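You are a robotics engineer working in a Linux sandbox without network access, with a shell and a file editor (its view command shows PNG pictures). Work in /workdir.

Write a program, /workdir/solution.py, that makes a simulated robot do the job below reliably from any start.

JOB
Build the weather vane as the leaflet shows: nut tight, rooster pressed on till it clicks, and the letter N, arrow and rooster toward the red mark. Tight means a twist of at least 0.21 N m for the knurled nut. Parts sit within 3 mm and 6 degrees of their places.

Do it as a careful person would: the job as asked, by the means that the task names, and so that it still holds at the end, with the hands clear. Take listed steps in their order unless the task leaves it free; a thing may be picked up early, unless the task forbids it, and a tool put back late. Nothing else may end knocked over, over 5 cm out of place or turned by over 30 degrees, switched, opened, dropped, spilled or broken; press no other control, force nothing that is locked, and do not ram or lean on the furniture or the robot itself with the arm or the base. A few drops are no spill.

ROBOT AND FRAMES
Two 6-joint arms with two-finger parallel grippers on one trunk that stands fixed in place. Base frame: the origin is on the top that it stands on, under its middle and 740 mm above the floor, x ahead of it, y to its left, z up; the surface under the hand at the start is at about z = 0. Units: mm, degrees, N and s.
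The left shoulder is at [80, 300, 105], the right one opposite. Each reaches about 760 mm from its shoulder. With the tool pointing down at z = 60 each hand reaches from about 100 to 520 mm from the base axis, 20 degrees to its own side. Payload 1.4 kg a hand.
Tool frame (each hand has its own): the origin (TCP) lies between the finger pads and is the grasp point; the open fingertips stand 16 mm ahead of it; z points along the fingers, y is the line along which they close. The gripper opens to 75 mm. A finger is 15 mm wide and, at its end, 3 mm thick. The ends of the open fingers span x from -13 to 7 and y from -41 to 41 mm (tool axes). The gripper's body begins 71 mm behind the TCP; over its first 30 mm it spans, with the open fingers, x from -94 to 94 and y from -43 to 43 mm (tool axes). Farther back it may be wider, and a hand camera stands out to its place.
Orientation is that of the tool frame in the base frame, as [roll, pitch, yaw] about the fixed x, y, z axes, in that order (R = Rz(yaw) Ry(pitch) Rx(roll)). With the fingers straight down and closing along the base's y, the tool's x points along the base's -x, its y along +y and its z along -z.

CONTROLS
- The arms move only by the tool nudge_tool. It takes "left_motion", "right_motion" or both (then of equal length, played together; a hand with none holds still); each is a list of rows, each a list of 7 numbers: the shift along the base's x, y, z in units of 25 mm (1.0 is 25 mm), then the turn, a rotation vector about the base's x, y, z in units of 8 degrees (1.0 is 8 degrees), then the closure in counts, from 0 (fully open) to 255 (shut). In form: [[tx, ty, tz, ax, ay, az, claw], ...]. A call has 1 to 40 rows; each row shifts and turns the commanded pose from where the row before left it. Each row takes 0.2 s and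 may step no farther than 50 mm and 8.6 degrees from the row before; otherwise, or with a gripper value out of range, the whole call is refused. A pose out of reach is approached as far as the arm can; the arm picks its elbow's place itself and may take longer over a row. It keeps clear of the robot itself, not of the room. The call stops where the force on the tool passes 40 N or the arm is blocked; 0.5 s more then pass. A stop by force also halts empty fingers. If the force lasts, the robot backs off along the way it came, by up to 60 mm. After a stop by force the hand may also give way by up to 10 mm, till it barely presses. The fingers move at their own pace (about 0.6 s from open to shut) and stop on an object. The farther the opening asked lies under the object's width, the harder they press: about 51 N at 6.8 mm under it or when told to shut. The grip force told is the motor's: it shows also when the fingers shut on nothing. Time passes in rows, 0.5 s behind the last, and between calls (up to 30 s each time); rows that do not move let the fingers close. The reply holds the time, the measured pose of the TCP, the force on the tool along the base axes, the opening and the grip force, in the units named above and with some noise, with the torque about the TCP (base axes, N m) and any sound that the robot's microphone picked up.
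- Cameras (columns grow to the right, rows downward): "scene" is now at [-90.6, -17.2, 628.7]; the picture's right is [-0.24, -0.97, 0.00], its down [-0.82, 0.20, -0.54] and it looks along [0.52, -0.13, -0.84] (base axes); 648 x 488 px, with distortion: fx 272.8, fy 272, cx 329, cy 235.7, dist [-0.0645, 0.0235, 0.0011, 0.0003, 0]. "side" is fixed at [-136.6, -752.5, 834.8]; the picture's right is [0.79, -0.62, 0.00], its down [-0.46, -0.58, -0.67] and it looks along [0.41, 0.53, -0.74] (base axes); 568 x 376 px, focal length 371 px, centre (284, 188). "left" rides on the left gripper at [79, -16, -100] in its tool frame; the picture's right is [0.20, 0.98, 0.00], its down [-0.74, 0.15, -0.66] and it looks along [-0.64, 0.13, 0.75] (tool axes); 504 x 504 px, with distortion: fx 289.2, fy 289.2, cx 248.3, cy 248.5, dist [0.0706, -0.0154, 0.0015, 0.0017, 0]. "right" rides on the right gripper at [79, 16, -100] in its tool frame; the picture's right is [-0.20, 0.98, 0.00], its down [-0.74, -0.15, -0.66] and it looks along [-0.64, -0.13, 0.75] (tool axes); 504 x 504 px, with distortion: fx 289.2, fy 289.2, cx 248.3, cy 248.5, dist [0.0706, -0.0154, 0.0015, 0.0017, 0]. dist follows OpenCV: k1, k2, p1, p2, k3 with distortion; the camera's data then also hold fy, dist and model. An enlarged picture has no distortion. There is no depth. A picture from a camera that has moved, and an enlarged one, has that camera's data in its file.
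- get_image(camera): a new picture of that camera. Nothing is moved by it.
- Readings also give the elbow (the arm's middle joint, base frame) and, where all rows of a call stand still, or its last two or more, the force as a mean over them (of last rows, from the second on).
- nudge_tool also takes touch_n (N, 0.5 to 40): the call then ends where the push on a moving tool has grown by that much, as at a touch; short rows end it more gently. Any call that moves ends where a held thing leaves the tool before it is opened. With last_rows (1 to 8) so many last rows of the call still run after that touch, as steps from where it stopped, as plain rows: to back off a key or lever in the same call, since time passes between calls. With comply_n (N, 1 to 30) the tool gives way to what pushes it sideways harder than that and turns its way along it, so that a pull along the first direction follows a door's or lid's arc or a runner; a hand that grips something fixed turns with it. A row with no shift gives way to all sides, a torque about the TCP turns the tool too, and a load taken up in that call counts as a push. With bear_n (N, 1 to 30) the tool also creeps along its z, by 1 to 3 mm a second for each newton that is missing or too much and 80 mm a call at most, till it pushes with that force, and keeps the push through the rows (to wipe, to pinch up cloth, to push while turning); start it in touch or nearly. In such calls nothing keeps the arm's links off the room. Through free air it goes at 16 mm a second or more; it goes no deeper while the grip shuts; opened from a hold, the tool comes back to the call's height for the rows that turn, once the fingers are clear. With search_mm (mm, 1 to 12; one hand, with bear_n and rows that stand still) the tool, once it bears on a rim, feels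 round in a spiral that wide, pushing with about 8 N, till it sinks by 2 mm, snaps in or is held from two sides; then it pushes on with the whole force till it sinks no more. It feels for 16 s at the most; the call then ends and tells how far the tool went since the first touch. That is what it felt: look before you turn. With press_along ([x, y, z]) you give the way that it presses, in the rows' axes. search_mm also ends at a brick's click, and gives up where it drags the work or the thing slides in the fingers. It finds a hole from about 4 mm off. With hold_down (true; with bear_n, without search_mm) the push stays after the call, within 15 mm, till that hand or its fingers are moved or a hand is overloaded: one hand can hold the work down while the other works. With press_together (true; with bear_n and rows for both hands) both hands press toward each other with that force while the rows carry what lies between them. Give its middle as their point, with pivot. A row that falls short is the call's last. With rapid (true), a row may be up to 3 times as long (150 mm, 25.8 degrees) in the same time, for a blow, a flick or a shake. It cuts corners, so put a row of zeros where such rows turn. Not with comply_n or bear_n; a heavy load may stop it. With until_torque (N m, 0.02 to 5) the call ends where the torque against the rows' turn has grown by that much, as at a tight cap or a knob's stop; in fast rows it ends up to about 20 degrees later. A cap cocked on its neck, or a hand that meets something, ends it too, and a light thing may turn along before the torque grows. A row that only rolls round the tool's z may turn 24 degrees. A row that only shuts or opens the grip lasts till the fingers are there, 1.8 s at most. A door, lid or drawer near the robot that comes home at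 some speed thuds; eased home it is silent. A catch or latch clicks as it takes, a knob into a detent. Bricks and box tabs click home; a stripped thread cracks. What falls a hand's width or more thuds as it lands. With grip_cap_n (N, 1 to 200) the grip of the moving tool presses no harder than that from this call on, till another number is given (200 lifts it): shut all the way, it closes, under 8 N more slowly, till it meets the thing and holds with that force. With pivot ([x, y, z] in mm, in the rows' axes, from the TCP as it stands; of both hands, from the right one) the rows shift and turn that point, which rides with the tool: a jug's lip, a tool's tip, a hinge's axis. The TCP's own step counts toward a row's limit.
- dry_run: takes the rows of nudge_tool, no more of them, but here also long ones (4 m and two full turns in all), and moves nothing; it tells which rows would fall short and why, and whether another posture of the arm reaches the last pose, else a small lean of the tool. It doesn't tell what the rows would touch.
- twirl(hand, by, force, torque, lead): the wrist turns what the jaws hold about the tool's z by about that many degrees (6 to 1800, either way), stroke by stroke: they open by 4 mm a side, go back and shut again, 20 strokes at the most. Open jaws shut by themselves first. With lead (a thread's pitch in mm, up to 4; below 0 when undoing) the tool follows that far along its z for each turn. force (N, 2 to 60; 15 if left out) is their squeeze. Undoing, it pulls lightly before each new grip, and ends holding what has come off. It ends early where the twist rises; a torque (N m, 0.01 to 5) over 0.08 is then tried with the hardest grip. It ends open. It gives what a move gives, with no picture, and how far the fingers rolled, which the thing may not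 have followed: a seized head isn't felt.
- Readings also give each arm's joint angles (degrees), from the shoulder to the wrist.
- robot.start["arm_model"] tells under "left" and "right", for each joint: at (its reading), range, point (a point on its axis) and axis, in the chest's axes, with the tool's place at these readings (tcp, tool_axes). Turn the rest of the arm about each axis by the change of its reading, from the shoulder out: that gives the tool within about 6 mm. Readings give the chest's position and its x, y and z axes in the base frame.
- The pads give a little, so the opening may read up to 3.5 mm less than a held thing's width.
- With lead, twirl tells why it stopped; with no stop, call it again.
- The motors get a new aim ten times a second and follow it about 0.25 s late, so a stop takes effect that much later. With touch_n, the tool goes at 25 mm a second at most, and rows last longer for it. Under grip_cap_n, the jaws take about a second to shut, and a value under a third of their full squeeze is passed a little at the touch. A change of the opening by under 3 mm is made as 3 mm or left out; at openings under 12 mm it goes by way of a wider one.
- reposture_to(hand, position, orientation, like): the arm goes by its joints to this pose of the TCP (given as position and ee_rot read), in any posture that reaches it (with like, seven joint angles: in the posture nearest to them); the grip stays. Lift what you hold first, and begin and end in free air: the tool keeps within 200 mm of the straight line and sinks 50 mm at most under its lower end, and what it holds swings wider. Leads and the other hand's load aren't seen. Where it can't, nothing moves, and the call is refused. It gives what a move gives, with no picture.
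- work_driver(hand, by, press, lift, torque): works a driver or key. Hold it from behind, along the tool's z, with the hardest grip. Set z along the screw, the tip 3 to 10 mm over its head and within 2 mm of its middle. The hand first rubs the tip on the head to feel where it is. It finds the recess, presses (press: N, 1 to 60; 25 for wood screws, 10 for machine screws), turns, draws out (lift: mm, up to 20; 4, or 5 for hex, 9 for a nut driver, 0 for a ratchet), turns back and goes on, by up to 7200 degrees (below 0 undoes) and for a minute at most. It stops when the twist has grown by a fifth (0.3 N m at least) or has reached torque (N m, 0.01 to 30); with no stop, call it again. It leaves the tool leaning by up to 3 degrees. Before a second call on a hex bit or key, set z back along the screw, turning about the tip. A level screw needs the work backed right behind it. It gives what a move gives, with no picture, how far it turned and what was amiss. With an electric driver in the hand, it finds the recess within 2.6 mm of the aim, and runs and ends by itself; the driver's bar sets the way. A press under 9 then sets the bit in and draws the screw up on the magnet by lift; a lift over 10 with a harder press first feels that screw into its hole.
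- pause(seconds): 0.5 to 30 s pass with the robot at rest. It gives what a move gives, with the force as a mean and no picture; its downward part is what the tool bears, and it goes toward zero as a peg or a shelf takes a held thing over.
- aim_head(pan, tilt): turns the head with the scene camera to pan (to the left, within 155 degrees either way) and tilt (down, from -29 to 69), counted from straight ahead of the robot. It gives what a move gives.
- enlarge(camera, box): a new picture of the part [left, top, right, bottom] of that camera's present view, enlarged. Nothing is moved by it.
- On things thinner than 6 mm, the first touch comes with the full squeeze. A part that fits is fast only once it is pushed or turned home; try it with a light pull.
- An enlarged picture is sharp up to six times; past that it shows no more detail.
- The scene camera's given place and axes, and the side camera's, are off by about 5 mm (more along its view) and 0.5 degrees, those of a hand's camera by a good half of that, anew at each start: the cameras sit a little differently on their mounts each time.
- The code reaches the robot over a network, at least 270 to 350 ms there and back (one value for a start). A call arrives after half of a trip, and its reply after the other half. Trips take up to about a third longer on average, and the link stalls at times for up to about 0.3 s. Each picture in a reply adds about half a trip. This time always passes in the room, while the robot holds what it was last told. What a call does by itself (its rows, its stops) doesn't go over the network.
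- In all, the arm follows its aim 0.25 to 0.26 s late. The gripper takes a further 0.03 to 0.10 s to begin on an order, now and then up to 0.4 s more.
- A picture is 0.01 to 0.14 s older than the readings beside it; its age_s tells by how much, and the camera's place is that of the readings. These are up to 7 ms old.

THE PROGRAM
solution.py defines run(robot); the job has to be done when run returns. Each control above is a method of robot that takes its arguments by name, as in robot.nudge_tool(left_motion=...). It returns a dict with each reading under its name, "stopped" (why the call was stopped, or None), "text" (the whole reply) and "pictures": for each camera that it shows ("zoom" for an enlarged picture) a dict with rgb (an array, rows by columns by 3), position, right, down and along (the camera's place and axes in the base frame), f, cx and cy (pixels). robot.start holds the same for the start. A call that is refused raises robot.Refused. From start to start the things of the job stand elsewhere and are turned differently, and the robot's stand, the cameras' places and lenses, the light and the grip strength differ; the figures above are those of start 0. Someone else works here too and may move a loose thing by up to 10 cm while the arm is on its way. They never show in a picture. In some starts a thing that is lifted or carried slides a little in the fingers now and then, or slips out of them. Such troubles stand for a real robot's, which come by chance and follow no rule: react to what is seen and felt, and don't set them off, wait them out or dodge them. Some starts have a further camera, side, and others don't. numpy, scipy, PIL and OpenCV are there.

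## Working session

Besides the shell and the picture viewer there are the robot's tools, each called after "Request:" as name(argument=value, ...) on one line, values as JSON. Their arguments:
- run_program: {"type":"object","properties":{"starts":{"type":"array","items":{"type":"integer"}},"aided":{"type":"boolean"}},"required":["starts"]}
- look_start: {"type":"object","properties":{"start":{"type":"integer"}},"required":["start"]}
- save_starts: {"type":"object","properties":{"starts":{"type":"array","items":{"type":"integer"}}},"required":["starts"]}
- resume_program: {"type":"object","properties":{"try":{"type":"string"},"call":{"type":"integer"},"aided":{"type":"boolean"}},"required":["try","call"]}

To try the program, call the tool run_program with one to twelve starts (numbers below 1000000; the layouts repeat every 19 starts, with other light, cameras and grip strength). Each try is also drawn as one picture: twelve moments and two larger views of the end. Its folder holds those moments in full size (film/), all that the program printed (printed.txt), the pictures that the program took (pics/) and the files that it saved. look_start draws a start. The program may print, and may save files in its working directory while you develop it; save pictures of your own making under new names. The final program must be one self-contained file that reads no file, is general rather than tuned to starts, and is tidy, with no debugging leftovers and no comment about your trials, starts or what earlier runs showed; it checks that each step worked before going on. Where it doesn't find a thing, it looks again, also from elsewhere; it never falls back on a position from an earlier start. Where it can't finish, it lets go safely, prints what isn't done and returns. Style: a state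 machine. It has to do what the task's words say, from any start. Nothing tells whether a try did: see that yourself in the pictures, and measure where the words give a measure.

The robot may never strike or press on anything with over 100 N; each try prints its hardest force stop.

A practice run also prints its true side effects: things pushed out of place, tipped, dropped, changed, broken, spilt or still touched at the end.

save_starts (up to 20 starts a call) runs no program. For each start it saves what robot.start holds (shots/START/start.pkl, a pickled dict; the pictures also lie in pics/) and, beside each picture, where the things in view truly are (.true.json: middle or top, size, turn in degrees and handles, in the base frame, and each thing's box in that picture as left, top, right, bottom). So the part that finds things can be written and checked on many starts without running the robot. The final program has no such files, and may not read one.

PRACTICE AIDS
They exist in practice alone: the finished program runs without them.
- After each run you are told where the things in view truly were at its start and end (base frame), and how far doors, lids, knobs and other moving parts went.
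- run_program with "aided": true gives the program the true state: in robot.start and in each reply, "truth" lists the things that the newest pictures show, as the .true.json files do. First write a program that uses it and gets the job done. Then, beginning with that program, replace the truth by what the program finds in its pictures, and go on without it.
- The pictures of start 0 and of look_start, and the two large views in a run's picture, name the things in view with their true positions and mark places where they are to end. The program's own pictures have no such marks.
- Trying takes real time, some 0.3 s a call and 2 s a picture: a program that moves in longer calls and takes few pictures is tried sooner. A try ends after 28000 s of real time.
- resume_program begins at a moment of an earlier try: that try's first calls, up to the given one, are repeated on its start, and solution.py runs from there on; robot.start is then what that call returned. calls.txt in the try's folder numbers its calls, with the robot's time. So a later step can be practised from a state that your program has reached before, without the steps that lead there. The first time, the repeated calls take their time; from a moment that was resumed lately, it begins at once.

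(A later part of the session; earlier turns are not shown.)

Request:
run_program(starts=[164,182,183,184,185,186,187,188,189,190,191,192])

```text
start 164: the program ran to its end; ended at 1333 s after 649 calls; force stops 0; side effects: none; picture: runs/053_start164/film.png
truly, at the start (base frame, mm): vane mast middle [376.0, 272.0, 115.0], turned -71.0 degrees; spacer sleeve middle [167.0, 19.0, 13.0], turned -162.0 degrees; large copper ball middle [257.0, -216.0, 25.0], turned -55.0 degrees; compass cross middle [469.0, -113.0, 12.0], turned -16.0 degrees; north letter middle [255.0, 346.0, 41.0], turned -71.0 degrees; east letter middle [294.0, 233.0, 41.0], turned -71.0 degrees; south letter middle [235.0, 403.0, 41.0], turned -71.0 degrees; west letter middle [275.0, 289.0, 41.0], turned -71.0 degrees; small copper ball middle [228.0, -450.0, 16.0], turned 43.0 degrees; vane arrow middle [273.0, 109.0, 24.0], turned -171.0 degrees; knurled nut middle [376.0, -351.0, 7.0], turned 106.0 degrees; copper rooster middle [331.0, 403.0, 70.0], turned -71.0 degrees; letter holder middle [307.0, 333.0, 22.0], turned -71.0 degrees; arrow stand middle [500.0, 320.0, 16.0], turned -90.0 degrees; weather vane leaflet middle [698.0, -220.0, 133.0], turned -90.0 degrees; porch watering can middle [740.0, 450.0, 151.0], turned -85.0 degrees
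truly, at the end (base frame, mm): vane mast middle [390.0, 50.0, 128.0], turned -89.0 degrees; spacer sleeve middle [391.0, 50.0, 73.0], turned 177.0 degrees; large copper ball middle [391.0, 50.0, 111.0], turned -19.0 degrees; compass cross middle [390.0, 50.0, 148.0], turned 0.0 degrees; north letter middle [390.0, -35.0, 169.0], turned -90.0 degrees; east letter middle [306.0, 50.0, 169.0], turned -1.0 degrees; south letter middle [391.0, 134.0, 169.0], turned -90.0 degrees; west letter middle [475.0, 49.0, 169.0], turned 0.0 degrees; small copper ball middle [390.0, 49.0, 176.0], turned 172.0 degrees; vane arrow middle [391.0, 43.0, 229.0], turned -89.0 degrees; knurled nut middle [390.0, 50.0, 199.0], turned 149.0 degrees; copper rooster middle [390.0, 59.0, 296.0], turned -89.0 degrees; letter holder middle [306.0, 333.0, 22.0], turned -72.0 degrees; arrow stand middle [500.0, 320.0, 16.0], turned -90.0 degrees
pick: the arrow has moved
base -89.8 calls 649 real 2805

start 182: the program ran to its end; ended at 7780 s after 3598 calls; force stops 0; side effects: none; picture: runs/053_start182/film.png
truly, at the start (base frame, mm): vane mast middle [297.0, 73.0, 115.0], turned -105.0 degrees; spacer sleeve middle [271.0, -612.0, 13.0], turned -115.0 degrees; large copper ball middle [171.0, -98.0, 25.0], turned 140.0 degrees; compass cross middle [426.0, -312.0, 12.0], turned -7.0 degrees; north letter middle [239.0, 203.0, 41.0], turned -105.0 degrees; east letter middle [208.0, 87.0, 41.0], turned -105.0 degrees; south letter middle [255.0, 261.0, 41.0], turned -105.0 degrees; west letter middle [223.0, 145.0, 41.0], turned -105.0 degrees; small copper ball middle [86.0, -610.0, 16.0], turned 69.0 degrees; vane arrow middle [518.0, -20.0, 23.0],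 turned -72.0 degrees; knurled nut middle [141.0, -405.0, 7.0], turned 32.0 degrees; copper rooster middle [334.0, 207.0, 70.0], turned -105.0 degrees; letter holder middle [275.0, 162.0, 22.0], turned -105.0 degrees; weather vane leaflet middle [663.0, -424.0, 133.0], turned -89.0 degrees; arrow stand middle [465.0, 25.0, 16.0], turned -68.0 degrees; porch watering can middle [690.0, 250.0, 151.0], turned -85.0 degrees
truly, at the end (base frame, mm): vane mast middle [340.0, -150.0, 128.0], turned -180.0 degrees; spacer sleeve middle [340.0, -150.0, 74.0], turned -57.0 degrees; large copper ball middle [340.0, -150.0, 111.0], turned -20.0 degrees; compass cross middle [340.0, -150.0, 148.0], turned -2.0 degrees; north letter middle [337.0, -234.0, 169.0], turned -92.0 degrees; east letter middle [255.0, -146.0, 169.0], turned -2.0 degrees; south letter middle [343.0, -65.0, 170.0], turned -92.0 degrees; west letter middle [425.0, -153.0, 169.0], turned 178.0 degrees; small copper ball middle [340.0, -150.0, 176.0], turned -30.0 degrees; vane arrow middle [518.0, -20.0, 23.0], turned -72.0 degrees; knurled nut middle [341.0, -150.0, 199.0], turned 27.0 degrees; copper rooster middle [334.0, 208.0, 70.0], turned -105.0 degrees; arrow stand middle [465.0, 25.0, 16.0], turned -68.0 degrees; letter holder middle [275.0, 163.0, 22.0], turned -105.0 degrees; weather vane leaflet middle [663.0, -424.0, 133.0], turned -89.0 degrees
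pick: the sleeve has moved
pick: the sleeve is not where it was
carry: the large ball slipped out of the fingers
insert: the large ball does not go in
insert: the large ball does not go in
insert: the large ball does not go in
insert: the large ball does not go in
pick: the large ball is not where it was
carry: the nut slipped out of the fingers
tighten: the nut does not come tight
tighten: the nut does not come tight
tighten: the nut does not come tight
tighten: the nut does not come tight
tighten: the nut does not come tight
tighten: the nut does not come tight
tighten: the nut does not come tight
tighten: the nut does not come tight
tighten: the nut does not come tight
tighten: the nut does not come tight
Traceback (most recent call last):
  File "/workdir/dev/harness.py", line 70, in g
    try: nxt=f(self)
             ~^^^^^^
  File "/workdir/src/s70_job.py", line 220, in tighten
    tighten(self.rig)
    ~~~~~~~^^^^^^^^^^
  File "/workdir/src/s65_turn.py", line 136, in tighten
    raise Trouble("the nut does not come tight")
lib.Trouble: the nut does not come tight

During handling of the above exception, another exception occurred:

Traceback (most recent call last):
  File "/workdir/dev/harness.py", line 131, in devrun
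    try: job.run(getattr(job,name))
         ~~~~~~~^^^^^^^^^^^^^^^^^^^
  File "/workdir/src/s70_job.py", line 22, in run
    state = state()
  File "/workdir/dev/harness.py", line 75, in g
    if 'nowhere' in repr(e) or self.tries>12: raise RuntimeError('abort: '+repr(e))
                                              ^^^^^^^^^^^^^^^^^^^^^^^^^^^^^^^^^^^^^
RuntimeError: abort: Trouble('the nut does not come tight')

base -89.9 calls 3598 real 19175

start 183: the program ran to its end; ended at 1436 s after 723 calls; force stops 0; side effects: none; picture: runs/053_start183/film.png
truly, at the start (base frame, mm): vane mast middle [376.0, 272.0, 115.0], turned -71.0 degrees; spacer sleeve middle [167.0, 19.0, 13.0], turned -162.0 degrees; large copper ball middle [257.0, -216.0, 25.0], turned -55.0 degrees; compass cross middle [469.0, -113.0, 12.0], turned -16.0 degrees; north letter middle [255.0, 346.0, 41.0], turned -71.0 degrees; east letter middle [294.0, 233.0, 41.0], turned -71.0 degrees; south letter middle [235.0, 403.0, 41.0], turned -71.0 degrees; west letter middle [275.0, 289.0, 41.0], turned -71.0 degrees; small copper ball middle [228.0, -450.0, 16.0], turned 43.0 degrees; vane arrow middle [273.0, 109.0, 24.0], turned -171.0 degrees; knurled nut middle [376.0, -351.0, 7.0], turned 106.0 degrees; copper rooster middle [331.0, 403.0, 70.0], turned -71.0 degrees; letter holder middle [307.0, 333.0, 22.0], turned -71.0 degrees; arrow stand middle [500.0, 320.0, 16.0], turned -90.0 degrees; weather vane leaflet middle [698.0, -220.0, 133.0], turned -90.0 degrees; porch watering can middle [740.0, 450.0, 151.0], turned -85.0 degrees
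truly, at the end (base frame, mm): vane mast middle [390.0, 50.0, 128.0], turned -90.0 degrees; spacer sleeve middle [390.0, 50.0, 73.0], turned 168.0 degrees; large copper ball middle [390.0, 50.0, 111.0], turned -30.0 degrees; compass cross middle [391.0, 50.0, 148.0], turned 0.0 degrees; north letter middle [390.0, -35.0, 169.0], turned -90.0 degrees; east letter middle [306.0, 51.0, 169.0], turned 0.0 degrees; south letter middle [391.0, 135.0, 169.0], turned -90.0 degrees; west letter middle [475.0, 49.0, 169.0], turned 0.0 degrees; small copper ball middle [390.0, 50.0, 176.0], turned 145.0 degrees; vane arrow middle [390.0, 43.0, 229.0], turned -91.0 degrees; knurled nut middle [390.0, 50.0, 199.0], turned 136.0 degrees; copper rooster middle [391.0, 59.0, 296.0], turned -91.0 degrees; letter holder middle [306.0, 333.0, 22.0], turned -71.0 degrees; arrow stand middle [500.0, 320.0, 16.0], turned -90.0 degrees
pick: the arrow has moved
base -89.5 calls 723 real 3024

start 184: the program ran to its end; ended at 1448 s after 726 calls; force stops 0; side effects: none; picture: runs/053_start184/film.png
truly, at the start (base frame, mm): vane mast middle [388.0, 126.0, 115.0], turned -81.0 degrees; spacer sleeve middle [307.0, -465.0, 13.0], turned -149.0 degrees; large copper ball middle [433.0, -286.0, 25.0], turned -65.0 degrees; compass cross middle [183.0, -98.0, 12.0], turned -19.0 degrees; north letter middle [282.0, 220.0, 41.0], turned -81.0 degrees; east letter middle [301.0, 102.0, 41.0], turned -81.0 degrees; south letter middle [272.0, 279.0, 41.0], turned -81.0 degrees; west letter middle [291.0, 161.0, 41.0], turned -81.0 degrees; small copper ball middle [251.0, -287.0, 16.0], turned 75.0 degrees; vane arrow middle [506.0, -12.0, 23.0], turned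 103.0 degrees; knurled nut middle [399.0, -424.0, 7.0], turned -104.0 degrees; copper rooster middle [366.0, 263.0, 70.0], turned -81.0 degrees; letter holder middle [331.0, 198.0, 22.0], turned -81.0 degrees; arrow stand middle [500.0, 170.0, 16.0], turned -90.0 degrees; weather vane leaflet middle [669.0, -374.0, 133.0], turned -85.0 degrees; porch watering can middle [740.0, 300.0, 151.0], turned -85.0 degrees
truly, at the end (base frame, mm): vane mast middle [390.0, -100.0, 128.0], turned -90.0 degrees; spacer sleeve middle [390.0, -100.0, 73.0], turned -88.0 degrees; large copper ball middle [391.0, -100.0, 111.0], turned -22.0 degrees; compass cross middle [390.0, -100.0, 148.0], turned -91.0 degrees; north letter middle [389.0, -185.0, 169.0], turned -91.0 degrees; east letter middle [305.0, -99.0, 169.0], turned -1.0 degrees; south letter middle [391.0, -15.0, 169.0], turned -91.0 degrees; west letter middle [475.0, -101.0, 169.0], turned 179.0 degrees; small copper ball middle [390.0, -100.0, 176.0], turned 46.0 degrees; vane arrow middle [390.0, -106.0, 229.0], turned -89.0 degrees; knurled nut middle [390.0, -100.0, 199.0], turned -71.0 degrees; copper rooster middle [389.0, -91.0, 296.0], turned -89.0 degrees; letter holder middle [331.0, 199.0, 22.0], turned -81.0 degrees
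base -89.6 calls 726 real 3001

start 185: the program ran to its end; ended at 1388 s after 729 calls; force stops 0; side effects: none; picture: runs/053_start185/film.png
truly, at the start (base frame, mm): vane mast middle [351.0, 228.0, 115.0], turned -98.0 degrees; spacer sleeve middle [192.0, -322.0, 13.0], turned 118.0 degrees; large copper ball middle [246.0, -30.0, 25.0], turned 71.0 degrees; compass cross middle [475.0, -335.0, 12.0], turned -13.0 degrees; north letter middle [276.0, 349.0, 41.0], turned -98.0 degrees; east letter middle [260.0, 230.0, 41.0], turned -98.0 degrees; south letter middle [284.0, 408.0, 41.0], turned -98.0 degrees; west letter middle [268.0, 289.0, 41.0], turned -98.0 degrees; small copper ball middle [93.0, -85.0, 16.0], turned -118.0 degrees; vane arrow middle [517.0, 82.0, 26.0], turned -148.0 degrees; knurled nut middle [320.0, -363.0, 7.0], turned 169.0 degrees; copper rooster middle [369.0, 366.0, 70.0], turned -98.0 degrees; letter holder middle [317.0, 313.0, 22.0], turned -98.0 degrees; arrow stand middle [523.0, 218.0, 16.0], turned -110.0 degrees; weather vane leaflet middle [705.0, -299.0, 133.0], turned -88.0 degrees; porch watering can middle [740.0, 400.0, 151.0], turned -85.0 degrees
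truly, at the end (base frame, mm): vane mast middle [390.0, 0.0, 128.0], turned -180.0 degrees; spacer sleeve middle [390.0, 0.0, 73.0], turned 168.0 degrees; large copper ball middle [390.0, 0.0, 111.0], turned 83.0 degrees; compass cross middle [390.0, 0.0, 148.0], turned -1.0 degrees; north letter middle [389.0, -85.0, 169.0], turned -89.0 degrees; east letter middle [306.0, 1.0, 169.0], turned -1.0 degrees; south letter middle [391.0, 85.0, 169.0], turned -91.0 degrees; small copper ball middle [390.0, 0.0, 176.0], turned 151.0 degrees; vane arrow middle [391.0, -7.0, 229.0], turned -90.0 degrees; knurled nut middle [390.0, 0.0, 199.0], turned -151.0 degrees; copper rooster middle [391.0, 9.0, 296.0], turned -90.0 degrees; letter holder middle [317.0, 313.0, 22.0], turned -98.0 degrees
base -90.2 calls 729 real 2941

start 186: the program ran to its end; ended at 1530 s after 668 calls; force stops 0; side effects: none; picture: runs/053_start186/film.png
truly, at the start (base frame, mm): vane mast middle [397.0, 248.0, 115.0], turned -72.0 degrees; spacer sleeve middle [343.0, 101.0, 13.0], turned -144.0 degrees; large copper ball middle [242.0, -236.0, 25.0], turned 110.0 degrees; compass cross middle [428.0, -298.0, 12.0], turned 137.0 degrees; north letter middle [277.0, 325.0, 41.0], turned -72.0 degrees; east letter middle [314.0, 211.0, 41.0], turned -72.0 degrees; south letter middle [259.0, 382.0, 41.0], turned -72.0 degrees; west letter middle [296.0, 268.0, 41.0], turned -72.0 degrees; small copper ball middle [268.0, -25.0, 16.0], turned -177.0 degrees; vane arrow middle [567.0, 174.0, 23.0], turned -66.0 degrees; knurled nut middle [133.0, -211.0, 7.0], turned -100.0 degrees; copper rooster middle [354.0, 381.0, 70.0], turned -72.0 degrees; letter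 holder middle [329.0, 310.0, 22.0], turned -72.0 degrees; arrow stand middle [519.0, 223.0, 16.0], turned -85.0 degrees; weather vane leaflet middle [699.0, -235.0, 133.0], turned -91.0 degrees; porch watering can middle [740.0, 400.0, 151.0], turned -85.0 degrees
truly, at the end (base frame, mm): vane mast middle [390.0, 0.0, 128.0], turned -89.0 degrees; spacer sleeve middle [390.0, 0.0, 73.0], turned 163.0 degrees; large copper ball middle [391.0, 0.0, 111.0], turned 132.0 degrees; compass cross middle [390.0, 0.0, 148.0], turned 180.0 degrees; north letter middle [390.0, -85.0, 169.0], turned -90.0 degrees; east letter middle [305.0, 1.0, 169.0], turned 0.0 degrees; south letter middle [391.0, 85.0, 169.0], turned -90.0 degrees; west letter middle [475.0, 0.0, 169.0], turned -2.0 degrees; small copper ball middle [390.0, 0.0, 176.0], turned -158.0 degrees; vane arrow middle [390.0, -6.0, 229.0], turned -89.0 degrees; knurled nut middle [390.0, 0.0, 199.0], turned -14.0 degrees; copper rooster middle [390.0, 10.0, 296.0], turned -89.0 degrees; letter holder middle [329.0, 310.0, 22.0], turned -72.0 degrees
pick: something is in the way of the right hand
pick: the sleeve is not where it was
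base -89.8 calls 668 real 3138

start 187: the program ran to its end; ended at 1625 s after 817 calls; force stops 0; side effects: none; picture: runs/053_start187/film.png
truly, at the start (base frame, mm): vane mast middle [349.0, 200.0, 115.0], turned -93.0 degrees; spacer sleeve middle [305.0, -415.0, 13.0], turned -43.0 degrees; large copper ball middle [120.0, -147.0, 25.0], turned 143.0 degrees; compass cross middle [420.0, -196.0, 12.0], turned 99.0 degrees; north letter middle [265.0, 315.0, 41.0], turned -93.0 degrees; east letter middle [258.0, 195.0, 41.0], turned -93.0 degrees; south letter middle [269.0, 375.0, 41.0], turned -93.0 degrees; west letter middle [262.0, 255.0, 41.0], turned -93.0 degrees; small copper ball middle [260.0, -157.0, 16.0], turned 95.0 degrees; vane arrow middle [567.0, 275.0, 23.0], turned 101.0 degrees; knurled nut middle [423.0, -382.0, 7.0], turned 37.0 degrees; copper rooster middle [357.0, 339.0, 70.0], turned -93.0 degrees; letter holder middle [308.0, 282.0, 22.0], turned -93.0 degrees; arrow stand middle [543.0, 198.0, 16.0], turned -97.0 degrees; weather vane leaflet middle [679.0, -288.0, 133.0], turned -90.0 degrees; porch watering can middle [740.0, 400.0, 151.0], turned -85.0 degrees
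truly, at the end (base frame, mm): vane mast middle [390.0, 0.0, 128.0], turned -179.0 degrees; spacer sleeve middle [389.0, 0.0, 73.0], turned 49.0 degrees; large copper ball middle [390.0, 0.0, 111.0], turned -156.0 degrees; compass cross middle [390.0, 0.0, 148.0], turned 90.0 degrees; north letter middle [390.0, -85.0, 169.0], turned -90.0 degrees; east letter middle [305.0, -1.0, 169.0], turned 0.0 degrees; south letter middle [389.0, 84.0, 169.0], turned -90.0 degrees; west letter middle [475.0, 0.0, 169.0], turned -179.0 degrees; small copper ball middle [390.0, 0.0, 176.0], turned 107.0 degrees; vane arrow middle [390.0, -7.0, 229.0], turned -88.0 degrees; knurled nut middle [390.0, 0.0, 199.0], turned 72.0 degrees; copper rooster middle [390.0, 9.0, 296.0], turned -88.0 degrees; letter holder middle [309.0, 283.0, 22.0], turned -93.0 degrees
insert: the W is not to be seen
insert: the right arm cannot hold the W in line
insert: the right arm cannot hold the W in line
pick: the nut slipped out of the fingers
base -89.8 calls 817 real 3528

start 188: the program ran to its end; ended at 1438 s after 724 calls; force stops 0; side effects: none; picture: runs/053_start188/film.png
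truly, at the start (base frame, mm): vane mast middle [336.0, 105.0, 115.0], turned -100.0 degrees; spacer sleeve middle [533.0, -64.0, 13.0], turned 166.0 degrees; large copper ball middle [199.0, -526.0, 25.0], turned 113.0 degrees; compass cross middle [447.0, -284.0, 12.0], turned 86.0 degrees; north letter middle [267.0, 229.0, 41.0], turned -100.0 degrees; east letter middle [245.0, 111.0, 41.0], turned -100.0 degrees; south letter middle [278.0, 288.0, 41.0], turned -100.0 degrees; west letter middle [256.0, 170.0, 41.0], turned -100.0 degrees; small copper ball middle [361.0, -468.0, 16.0], turned -70.0 degrees; vane arrow middle [532.0, 167.0, 24.0], turned -92.0 degrees; knurled nut middle [430.0, -422.0, 7.0], turned 24.0 degrees; copper rooster middle [361.0, 242.0, 70.0], turned -100.0 degrees; letter holder middle [306.0, 192.0, 22.0], turned -100.0 degrees; arrow stand middle [498.0, 96.0, 16.0], turned -70.0 degrees; weather vane leaflet middle [697.0, -420.0, 133.0], turned -95.0 degrees; porch watering can middle [740.0, 300.0, 151.0], turned -85.0 degrees
truly, at the end (base frame, mm): vane mast middle [390.0, -100.0, 128.0], turned 180.0 degrees; spacer sleeve middle [391.0, -100.0, 73.0], turned 134.0 degrees; large copper ball middle [390.0, -100.0, 111.0], turned -133.0 degrees; compass cross middle [390.0, -100.0, 148.0], turned 91.0 degrees; north letter middle [390.0, -185.0, 169.0], turned -90.0 degrees; east letter middle [305.0, -101.0, 169.0], turned 1.0 degrees; south letter middle [389.0, -15.0, 169.0], turned -89.0 degrees; west letter middle [475.0, -99.0, 169.0], turned -180.0 degrees; small copper ball middle [390.0, -100.0, 176.0], turned -16.0 degrees; vane arrow middle [390.0, -106.0, 229.0], turned -91.0 degrees; knurled nut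 middle [390.0, -100.0, 199.0], turned 52.0 degrees; copper rooster middle [391.0, -91.0, 296.0], turned -91.0 degrees; letter holder middle [306.0, 192.0, 22.0], turned -100.0 degrees
base -90.2 calls 724 real 3049

start 189: the program ran to its end; ended at 1629 s after 776 calls; force stops 0; side effects: none; picture: runs/053_start189/film.png
truly, at the start (base frame, mm): vane mast middle [273.0, 5.0, 115.0], turned -117.0 degrees; spacer sleeve middle [529.0, -118.0, 13.0], turned -41.0 degrees; large copper ball middle [282.0, -243.0, 25.0], turned 118.0 degrees; compass cross middle [457.0, -420.0, 12.0], turned 110.0 degrees; north letter middle [242.0, 144.0, 41.0], turned -117.0 degrees; east letter middle [188.0, 37.0, 41.0], turned -117.0 degrees; south letter middle [269.0, 197.0, 41.0], turned -117.0 degrees; west letter middle [215.0, 91.0, 41.0], turned -117.0 degrees; small copper ball middle [137.0, -525.0, 16.0], turned -39.0 degrees; vane arrow middle [588.0, 49.0, 23.0], turned -96.0 degrees; knurled nut middle [98.0, -460.0, 7.0], turned 101.0 degrees; copper rooster middle [336.0, 129.0, 70.0], turned -117.0 degrees; letter holder middle [269.0, 97.0, 22.0], turned -117.0 degrees; arrow stand middle [500.0, 70.0, 16.0], turned -90.0 degrees; weather vane leaflet middle [707.0, -441.0, 133.0], turned -92.0 degrees; porch watering can middle [740.0, 200.0, 151.0], turned -85.0 degrees
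truly, at the end (base frame, mm): vane mast middle [390.0, -200.0, 128.0], turned -180.0 degrees; spacer sleeve middle [390.0, -200.0, 73.0], turned 14.0 degrees; large copper ball middle [389.0, -200.0, 111.0], turned 163.0 degrees; compass cross middle [390.0, -200.0, 148.0], turned 90.0 degrees; north letter middle [389.0, -285.0, 169.0], turned -91.0 degrees; east letter middle [305.0, -199.0, 169.0], turned 0.0 degrees; south letter middle [390.0, -115.0, 169.0], turned -91.0 degrees; west letter middle [475.0, -201.0, 169.0], turned 179.0 degrees; small copper ball middle [390.0, -200.0, 176.0], turned 65.0 degrees; vane arrow middle [390.0, -206.0, 229.0], turned -91.0 degrees; knurled nut middle [390.0, -200.0, 199.0], turned -160.0 degrees; copper rooster middle [391.0, -191.0, 296.0], turned -91.0 degrees
carry: the W slipped out of the fingers
base -89.8 calls 776 real 3310

start 190: the program ran to its end; ended at 1318 s after 642 calls; force stops 0; side effects: none; picture: runs/053_start190/film.png
truly, at the start (base frame, mm): vane mast middle [314.0, 95.0, 115.0], turned -99.0 degrees; spacer sleeve middle [161.0, 5.0, 13.0], turned 146.0 degrees; large copper ball middle [164.0, -115.0, 25.0], turned 89.0 degrees; compass cross middle [379.0, -433.0, 12.0], turned -101.0 degrees; north letter middle [242.0, 217.0, 41.0], turned -99.0 degrees; east letter middle [224.0, 99.0, 41.0], turned -99.0 degrees; south letter middle [251.0, 276.0, 41.0], turned -99.0 degrees; west letter middle [233.0, 158.0, 41.0], turned -99.0 degrees; small copper ball middle [157.0, -261.0, 16.0], turned 141.0 degrees; vane arrow middle [534.0, 23.0, 23.0], turned 82.0 degrees; knurled nut middle [52.0, -500.0, 7.0], turned 145.0 degrees; copper rooster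 middle [335.0, 232.0, 70.0], turned -99.0 degrees; arrow stand middle [450.0, 170.0, 16.0], turned -90.0 degrees; letter holder middle [282.0, 181.0, 22.0], turned -99.0 degrees; weather vane leaflet middle [632.0, -455.0, 133.0], turned -96.0 degrees; porch watering can middle [690.0, 300.0, 151.0], turned -85.0 degrees
truly, at the end (base frame, mm): vane mast middle [340.0, -100.0, 128.0], turned -180.0 degrees; spacer sleeve middle [340.0, -100.0, 73.0], turned 156.0 degrees; large copper ball middle [340.0, -100.0, 111.0], turned 104.0 degrees; compass cross middle [340.0, -100.0, 148.0], turned -90.0 degrees; north letter middle [339.0, -185.0, 169.0], turned -90.0 degrees; east letter middle [255.0, -100.0, 169.0], turned 0.0 degrees; south letter middle [340.0, -16.0, 169.0], turned -90.0 degrees; west letter middle [425.0, -101.0, 169.0], turned 180.0 degrees; small copper ball middle [340.0, -100.0, 176.0], turned -146.0 degrees; vane arrow middle [341.0, -107.0, 229.0], turned -89.0 degrees; knurled nut middle [340.0, -100.0, 199.0], turned -65.0 degrees; copper rooster middle [340.0, -91.0, 296.0], turned -89.0 degrees; letter holder middle [282.0, 181.0, 22.0], turned -99.0 degrees; weather vane leaflet middle [632.0, -455.0, 133.0], turned -96.0 degrees
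base -89.6 calls 642 real 2788

start 191: the program ran to its end; ended at 1335 s after 639 calls; force stops 0; side effects: none; picture: runs/053_start191/film.png
truly, at the start (base frame, mm): vane mast middle [368.0, 27.0, 115.0], turned -89.0 degrees; spacer sleeve middle [454.0, -526.0, 13.0], turned 82.0 degrees; large copper ball middle [286.0, -545.0, 25.0], turned -94.0 degrees; compass cross middle [388.0, -345.0, 12.0], turned 13.0 degrees; north letter middle [276.0, 136.0, 41.0], turned -89.0 degrees; east letter middle [278.0, 16.0, 41.0], turned -89.0 degrees; south letter middle [276.0, 196.0, 41.0], turned -89.0 degrees; west letter middle [277.0, 76.0, 41.0], turned -89.0 degrees; small copper ball middle [175.0, -184.0, 16.0], turned -115.0 degrees; vane arrow middle [174.0, 195.0, 23.0], turned -77.0 degrees; knurled nut middle [165.0, -302.0, 7.0], turned -73.0 degrees; copper rooster middle [366.0, 166.0, 70.0], turned -89.0 degrees; arrow stand middle [450.0, 120.0, 16.0], turned -90.0 degrees; letter holder middle [322.0, 106.0, 22.0], turned -89.0 degrees; weather vane leaflet middle [634.0, -453.0, 133.0], turned -93.0 degrees; porch watering can middle [690.0, 250.0, 151.0], turned -85.0 degrees
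truly, at the end (base frame, mm): vane mast middle [340.0, -150.0, 128.0], turned -179.0 degrees; spacer sleeve middle [341.0, -150.0, 73.0], turned 142.0 degrees; large copper ball middle [340.0, -149.0, 111.0], turned -19.0 degrees; compass cross middle [340.0, -150.0, 148.0], turned -1.0 degrees; north letter middle [339.0, -235.0, 169.0], turned -91.0 degrees; east letter middle [255.0, -149.0, 169.0], turned -1.0 degrees; south letter middle [341.0, -65.0, 169.0], turned -91.0 degrees; west letter middle [425.0, -151.0, 169.0], turned 179.0 degrees; small copper ball middle [340.0, -150.0, 176.0], turned -125.0 degrees; vane arrow middle [341.0, -157.0, 229.0], turned -89.0 degrees; knurled nut middle [340.0, -150.0, 199.0], turned -91.0 degrees; copper rooster middle [341.0, -141.0, 296.0], turned -89.0 degrees; weather vane leaflet middle [634.0, -453.0, 133.0], turned -93.0 degrees
pick: the small ball is not where it was
base -90.1 calls 639 real 2724

start 192: the program ran to its end; ended at 1603 s after 800 calls; force stops 0; side effects: none; picture: runs/053_start192/film.png
truly, at the start (base frame, mm): vane mast middle [355.0, 221.0, 115.0], turned -100.0 degrees; spacer sleeve middle [550.0, 65.0, 13.0], turned -175.0 degrees; large copper ball middle [116.0, -426.0, 25.0], turned 173.0 degrees; compass cross middle [353.0, -260.0, 12.0], turned -10.0 degrees; north letter middle [285.0, 345.0, 41.0], turned -100.0 degrees; east letter middle [264.0, 226.0, 41.0], turned -100.0 degrees; south letter middle [295.0, 404.0, 41.0], turned -100.0 degrees; west letter middle [275.0, 285.0, 41.0], turned -100.0 degrees; small copper ball middle [537.0, -60.0, 16.0], turned 86.0 degrees; vane arrow middle [548.0, 236.0, 24.0], turned -122.0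 degrees; knurled nut middle [455.0, -481.0, 7.0], turned 153.0 degrees; copper rooster middle [378.0, 358.0, 70.0], turned -100.0 degrees; letter holder middle [324.0, 307.0, 22.0], turned -100.0 degrees; arrow stand middle [527.0, 189.0, 16.0], turned -105.0 degrees; weather vane leaflet middle [667.0, -368.0, 133.0], turned -92.0 degrees; porch watering can middle [740.0, 400.0, 151.0], turned -85.0 degrees
truly, at the end (base frame, mm): vane mast middle [390.0, 0.0, 128.0], turned 179.0 degrees; spacer sleeve middle [390.0, 0.0, 73.0], turned 168.0 degrees; large copper ball middle [391.0, -1.0, 111.0], turned -46.0 degrees; compass cross middle [390.0, 0.0, 148.0], turned 0.0 degrees; north letter middle [390.0, -85.0, 169.0], turned -90.0 degrees; east letter middle [305.0, 0.0, 169.0], turned 0.0 degrees; south letter middle [390.0, 85.0, 169.0], turned -90.0 degrees; west letter middle [475.0, 0.0, 169.0], turned -180.0 degrees; small copper ball middle [390.0, 0.0, 176.0], turned 101.0 degrees; vane arrow middle [390.0, -7.0, 229.0], turned -89.0 degrees; knurled nut middle [390.0, 0.0, 199.0], turned -150.0 degrees; copper rooster middle [390.0, 9.0, 296.0], turned -89.0 degrees; letter holder middle [324.0, 308.0, 22.0], turned -99.0 degrees
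base -90.3 calls 800 real 3251
```

```bash
cd /workdir; R=runs/053_start182; grep -n "^==\|TROUBLE" $R/log.txt | awk '{print}' | sed -n 1,400p | grep -n "tighten\|TROUBLE" | head -50; grep -n "^NUT\|PLAN strokes" $R/log.txt | head -60
```

```text
13:215:!! TROUBLE pick sleeve call 186 Trouble('the sleeve has moved')
17:227:!! TROUBLE pick sleeve call 192 Trouble('the sleeve is not where it was')
32:418:!! TROUBLE carry large ball call 283 Trouble('the large ball slipped out of the fingers')
40:921:!! TROUBLE insert large ball call 498 Trouble('the large ball does not go in')
44:1216:!! TROUBLE insert large ball call 610 Trouble('the large ball does not go in')
54:1530:!! TROUBLE insert large ball call 749 Trouble('the large ball does not go in')
58:1821:!! TROUBLE insert large ball call 881 Trouble('the large ball does not go in')
66:1854:!! TROUBLE pick large ball call 899 Trouble('the large ball is not where it was')
136:2602:!! TROUBLE carry nut call 1229 Trouble('the nut slipped out of the fingers')
147:2714:== tighten nut call 1272 t2091 real4431
148:2998:!! TROUBLE tighten nut call 1484 Trouble('the nut does not come tight')
151:3003:== tighten nut call 1486 t2612 real5889
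152:3287:!! TROUBLE tighten nut call 1696 Trouble('the nut does not come tight')
155:3292:== tighten nut call 1698 t3132 real7134
156:3571:!! TROUBLE tighten nut call 1905 Trouble('the nut does not come tight')
159:3576:== tighten nut call 1907 t3646 real8507
160:3860:!! TROUBLE tighten nut call 2119 Trouble('the nut does not come tight')
163:3865:== tighten nut call 2121 t4164 real9874
164:4150:!! TROUBLE tighten nut call 2334 Trouble('the nut does not come tight')
167:4155:== tighten nut call 2336 t4683 real11082
168:4433:!! TROUBLE tighten nut call 2543 Trouble('the nut does not come tight')
171:4438:== tighten nut call 2545 t5194 real12505
172:4713:!! TROUBLE tighten nut call 2750 Trouble('the nut does not come tight')
175:4718:== tighten nut call 2752 t5709 real13924
176:5001:!! TROUBLE tighten nut call 2961 Trouble('the nut does not come tight')
179:5006:== tighten nut call 2963 t6226 real15490
180:5290:!! TROUBLE tighten nut call 3173 Trouble('the nut does not come tight')
183:5295:== tighten nut call 3175 t6744 real16638
184:5580:!! TROUBLE tighten nut call 3387 Trouble('the nut does not come tight')
187:5585:== tighten nut call 3389 t7265 real17734
188:5864:!! TROUBLE tighten nut call 3598 Trouble('the nut does not come tight')
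2715:PLAN strokes right 34 (172.5, 62.5)
2722:NUT look True [ 0.41 0.1 135.69] Mz -0.01
2729:NUT look True [ 0.23 0.32 135.68] Mz -0.05
2753:NUT look True [ 0.01 0.07 136.15] Mz -0.04
2777:NUT look True [ 0.05 0.21 136.2 ] Mz -0.01
2797:NUT look True [ 0.05 0.32 136.08] Mz -0.03
2821:NUT look True [ 0.07 0.6 136.06] Mz -0.01
2841:NUT look True [ 0.23 0.85 135.96] Mz -0.04
2865:NUT look True [ -0.09 -0.41 136.01] Mz 0.01
2885:NUT look True [ 0.06 0.23 136.06] Mz 0.00
2909:NUT look True [ 0.19 0.71 135.82] Mz -0.05
3004:PLAN strokes right 38 (172.5, 62.5)
3010:NUT look True [ 0.18 0.06 135.74] Mz -0.01
3017:NUT look True [ 0.12 0.23 133.7 ] Mz 0.01
3041:NUT look True [ 0.29 0.22 132.42] Mz -0.03
3065:NUT look True [ 0.07 -0.3 132.78] Mz -0.04
3085:NUT look True [ 0.09 -0.34 132.51] Mz 0.00
3109:NUT look True [ 0.16 -0.22 132.51] Mz -0.09
3129:NUT look True [ 0.13 -0.38 132.49] Mz -0.03
3153:NUT look True [ 0.15 -0.24 132.4 ] Mz -0.02
3173:NUT look True [ 0.17 -0.2 132.52] Mz 0.01
3197:NUT look True [ 0.17 -0.23 132.41] Mz -0.07
3293:PLAN strokes right 38 (172.5, 62.5)
3299:NUT look True [ -0.15 -0.06 134.93] Mz 0.02
3306:NUT look True [ -0.14 -0.76 135.31] Mz -0.01
3330:NUT look True [ -0.04 0.27 135.85] Mz 0.03
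3354:NUT look True [ 0.13 0.47 135.9 ] Mz 0.00
3374:NUT look True [ -0.01 0. 135.93] Mz -0.03
3398:NUT look True [ -0.15 -0.4 136.12] Mz -0.01
3418:NUT look True [ -0.04 0.04 136.02] Mz -0.01
3442:NUT look True [ -0.17 0.26 136.52] Mz 0.00
3462:NUT look True [ -0.02 0.5 135.64] Mz -0.03
3486:NUT look True [ 0.08 0.4 135.67] Mz 0.01
3577:PLAN strokes right 46 (175.0, 65.0)
3583:NUT look True [ -0.26 -0.11 135.72] Mz 0.01
3590:NUT look True [ 0.11 0.3 135.84] Mz -0.04
3614:NUT look True [ 0.02 0.37 135.94] Mz -0.06
3638:NUT look True [ -0.05 -0.14 135.84] Mz -0.02
3658:NUT look True [ -0.13 -0.4 135.86] Mz 0.00
3682:NUT look True [ -0.02 0.13 135.85] Mz -0.02
3703:NUT look True [ 0.31 -0.37 135.82] Mz -0.01
3727:NUT look True [ -0.14 -0.62 135.9 ] Mz 0.00
3747:NUT look True [ 0.05 0.09 135.94] Mz -0.01
3771:NUT look True [ -0.05 -0.14 135.93] Mz -0.01
3866:PLAN strokes right 46 (175.0, 65.0)
3872:NUT look True [ -0.04 -0.03 135.56] Mz 0.04
3879:NUT look True [ 0.12 0.11 135.68] Mz -0.04
3903:NUT look True [ -0.03 0.05 135.97] Mz 0.03
3927:NUT look True [ -0.17 -0.65 135.91] Mz -0.06
3947:NUT look True [ -0.06 -0.31 135.97] Mz -0.06
3971:NUT look True [ 0. 0.13 136.04] Mz 0.00
3991:NUT look True [ -0.06 -0.45 136.14] Mz -0.03
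4015:NUT look True [ -0.11 -0.44 135.97] Mz -0.05
4035:NUT look True [ -0.09 -0.49 135.77] Mz -0.02
4059:NUT look True [ -0.11 -0.15 135.87] Mz -0.02
4156:PLAN strokes right 38 (172.5, 62.5)
4162:NUT look True [ 0.22 -0.01 135.46] Mz 0.08
4169:NUT look True [ 0.12 -0.03 135.48] Mz -0.02
4193:NUT look True [ 0.17 0.36 135.62] Mz -0.05
4217:NUT look True [ -0.01 -0. 135.57] Mz -0.03
```

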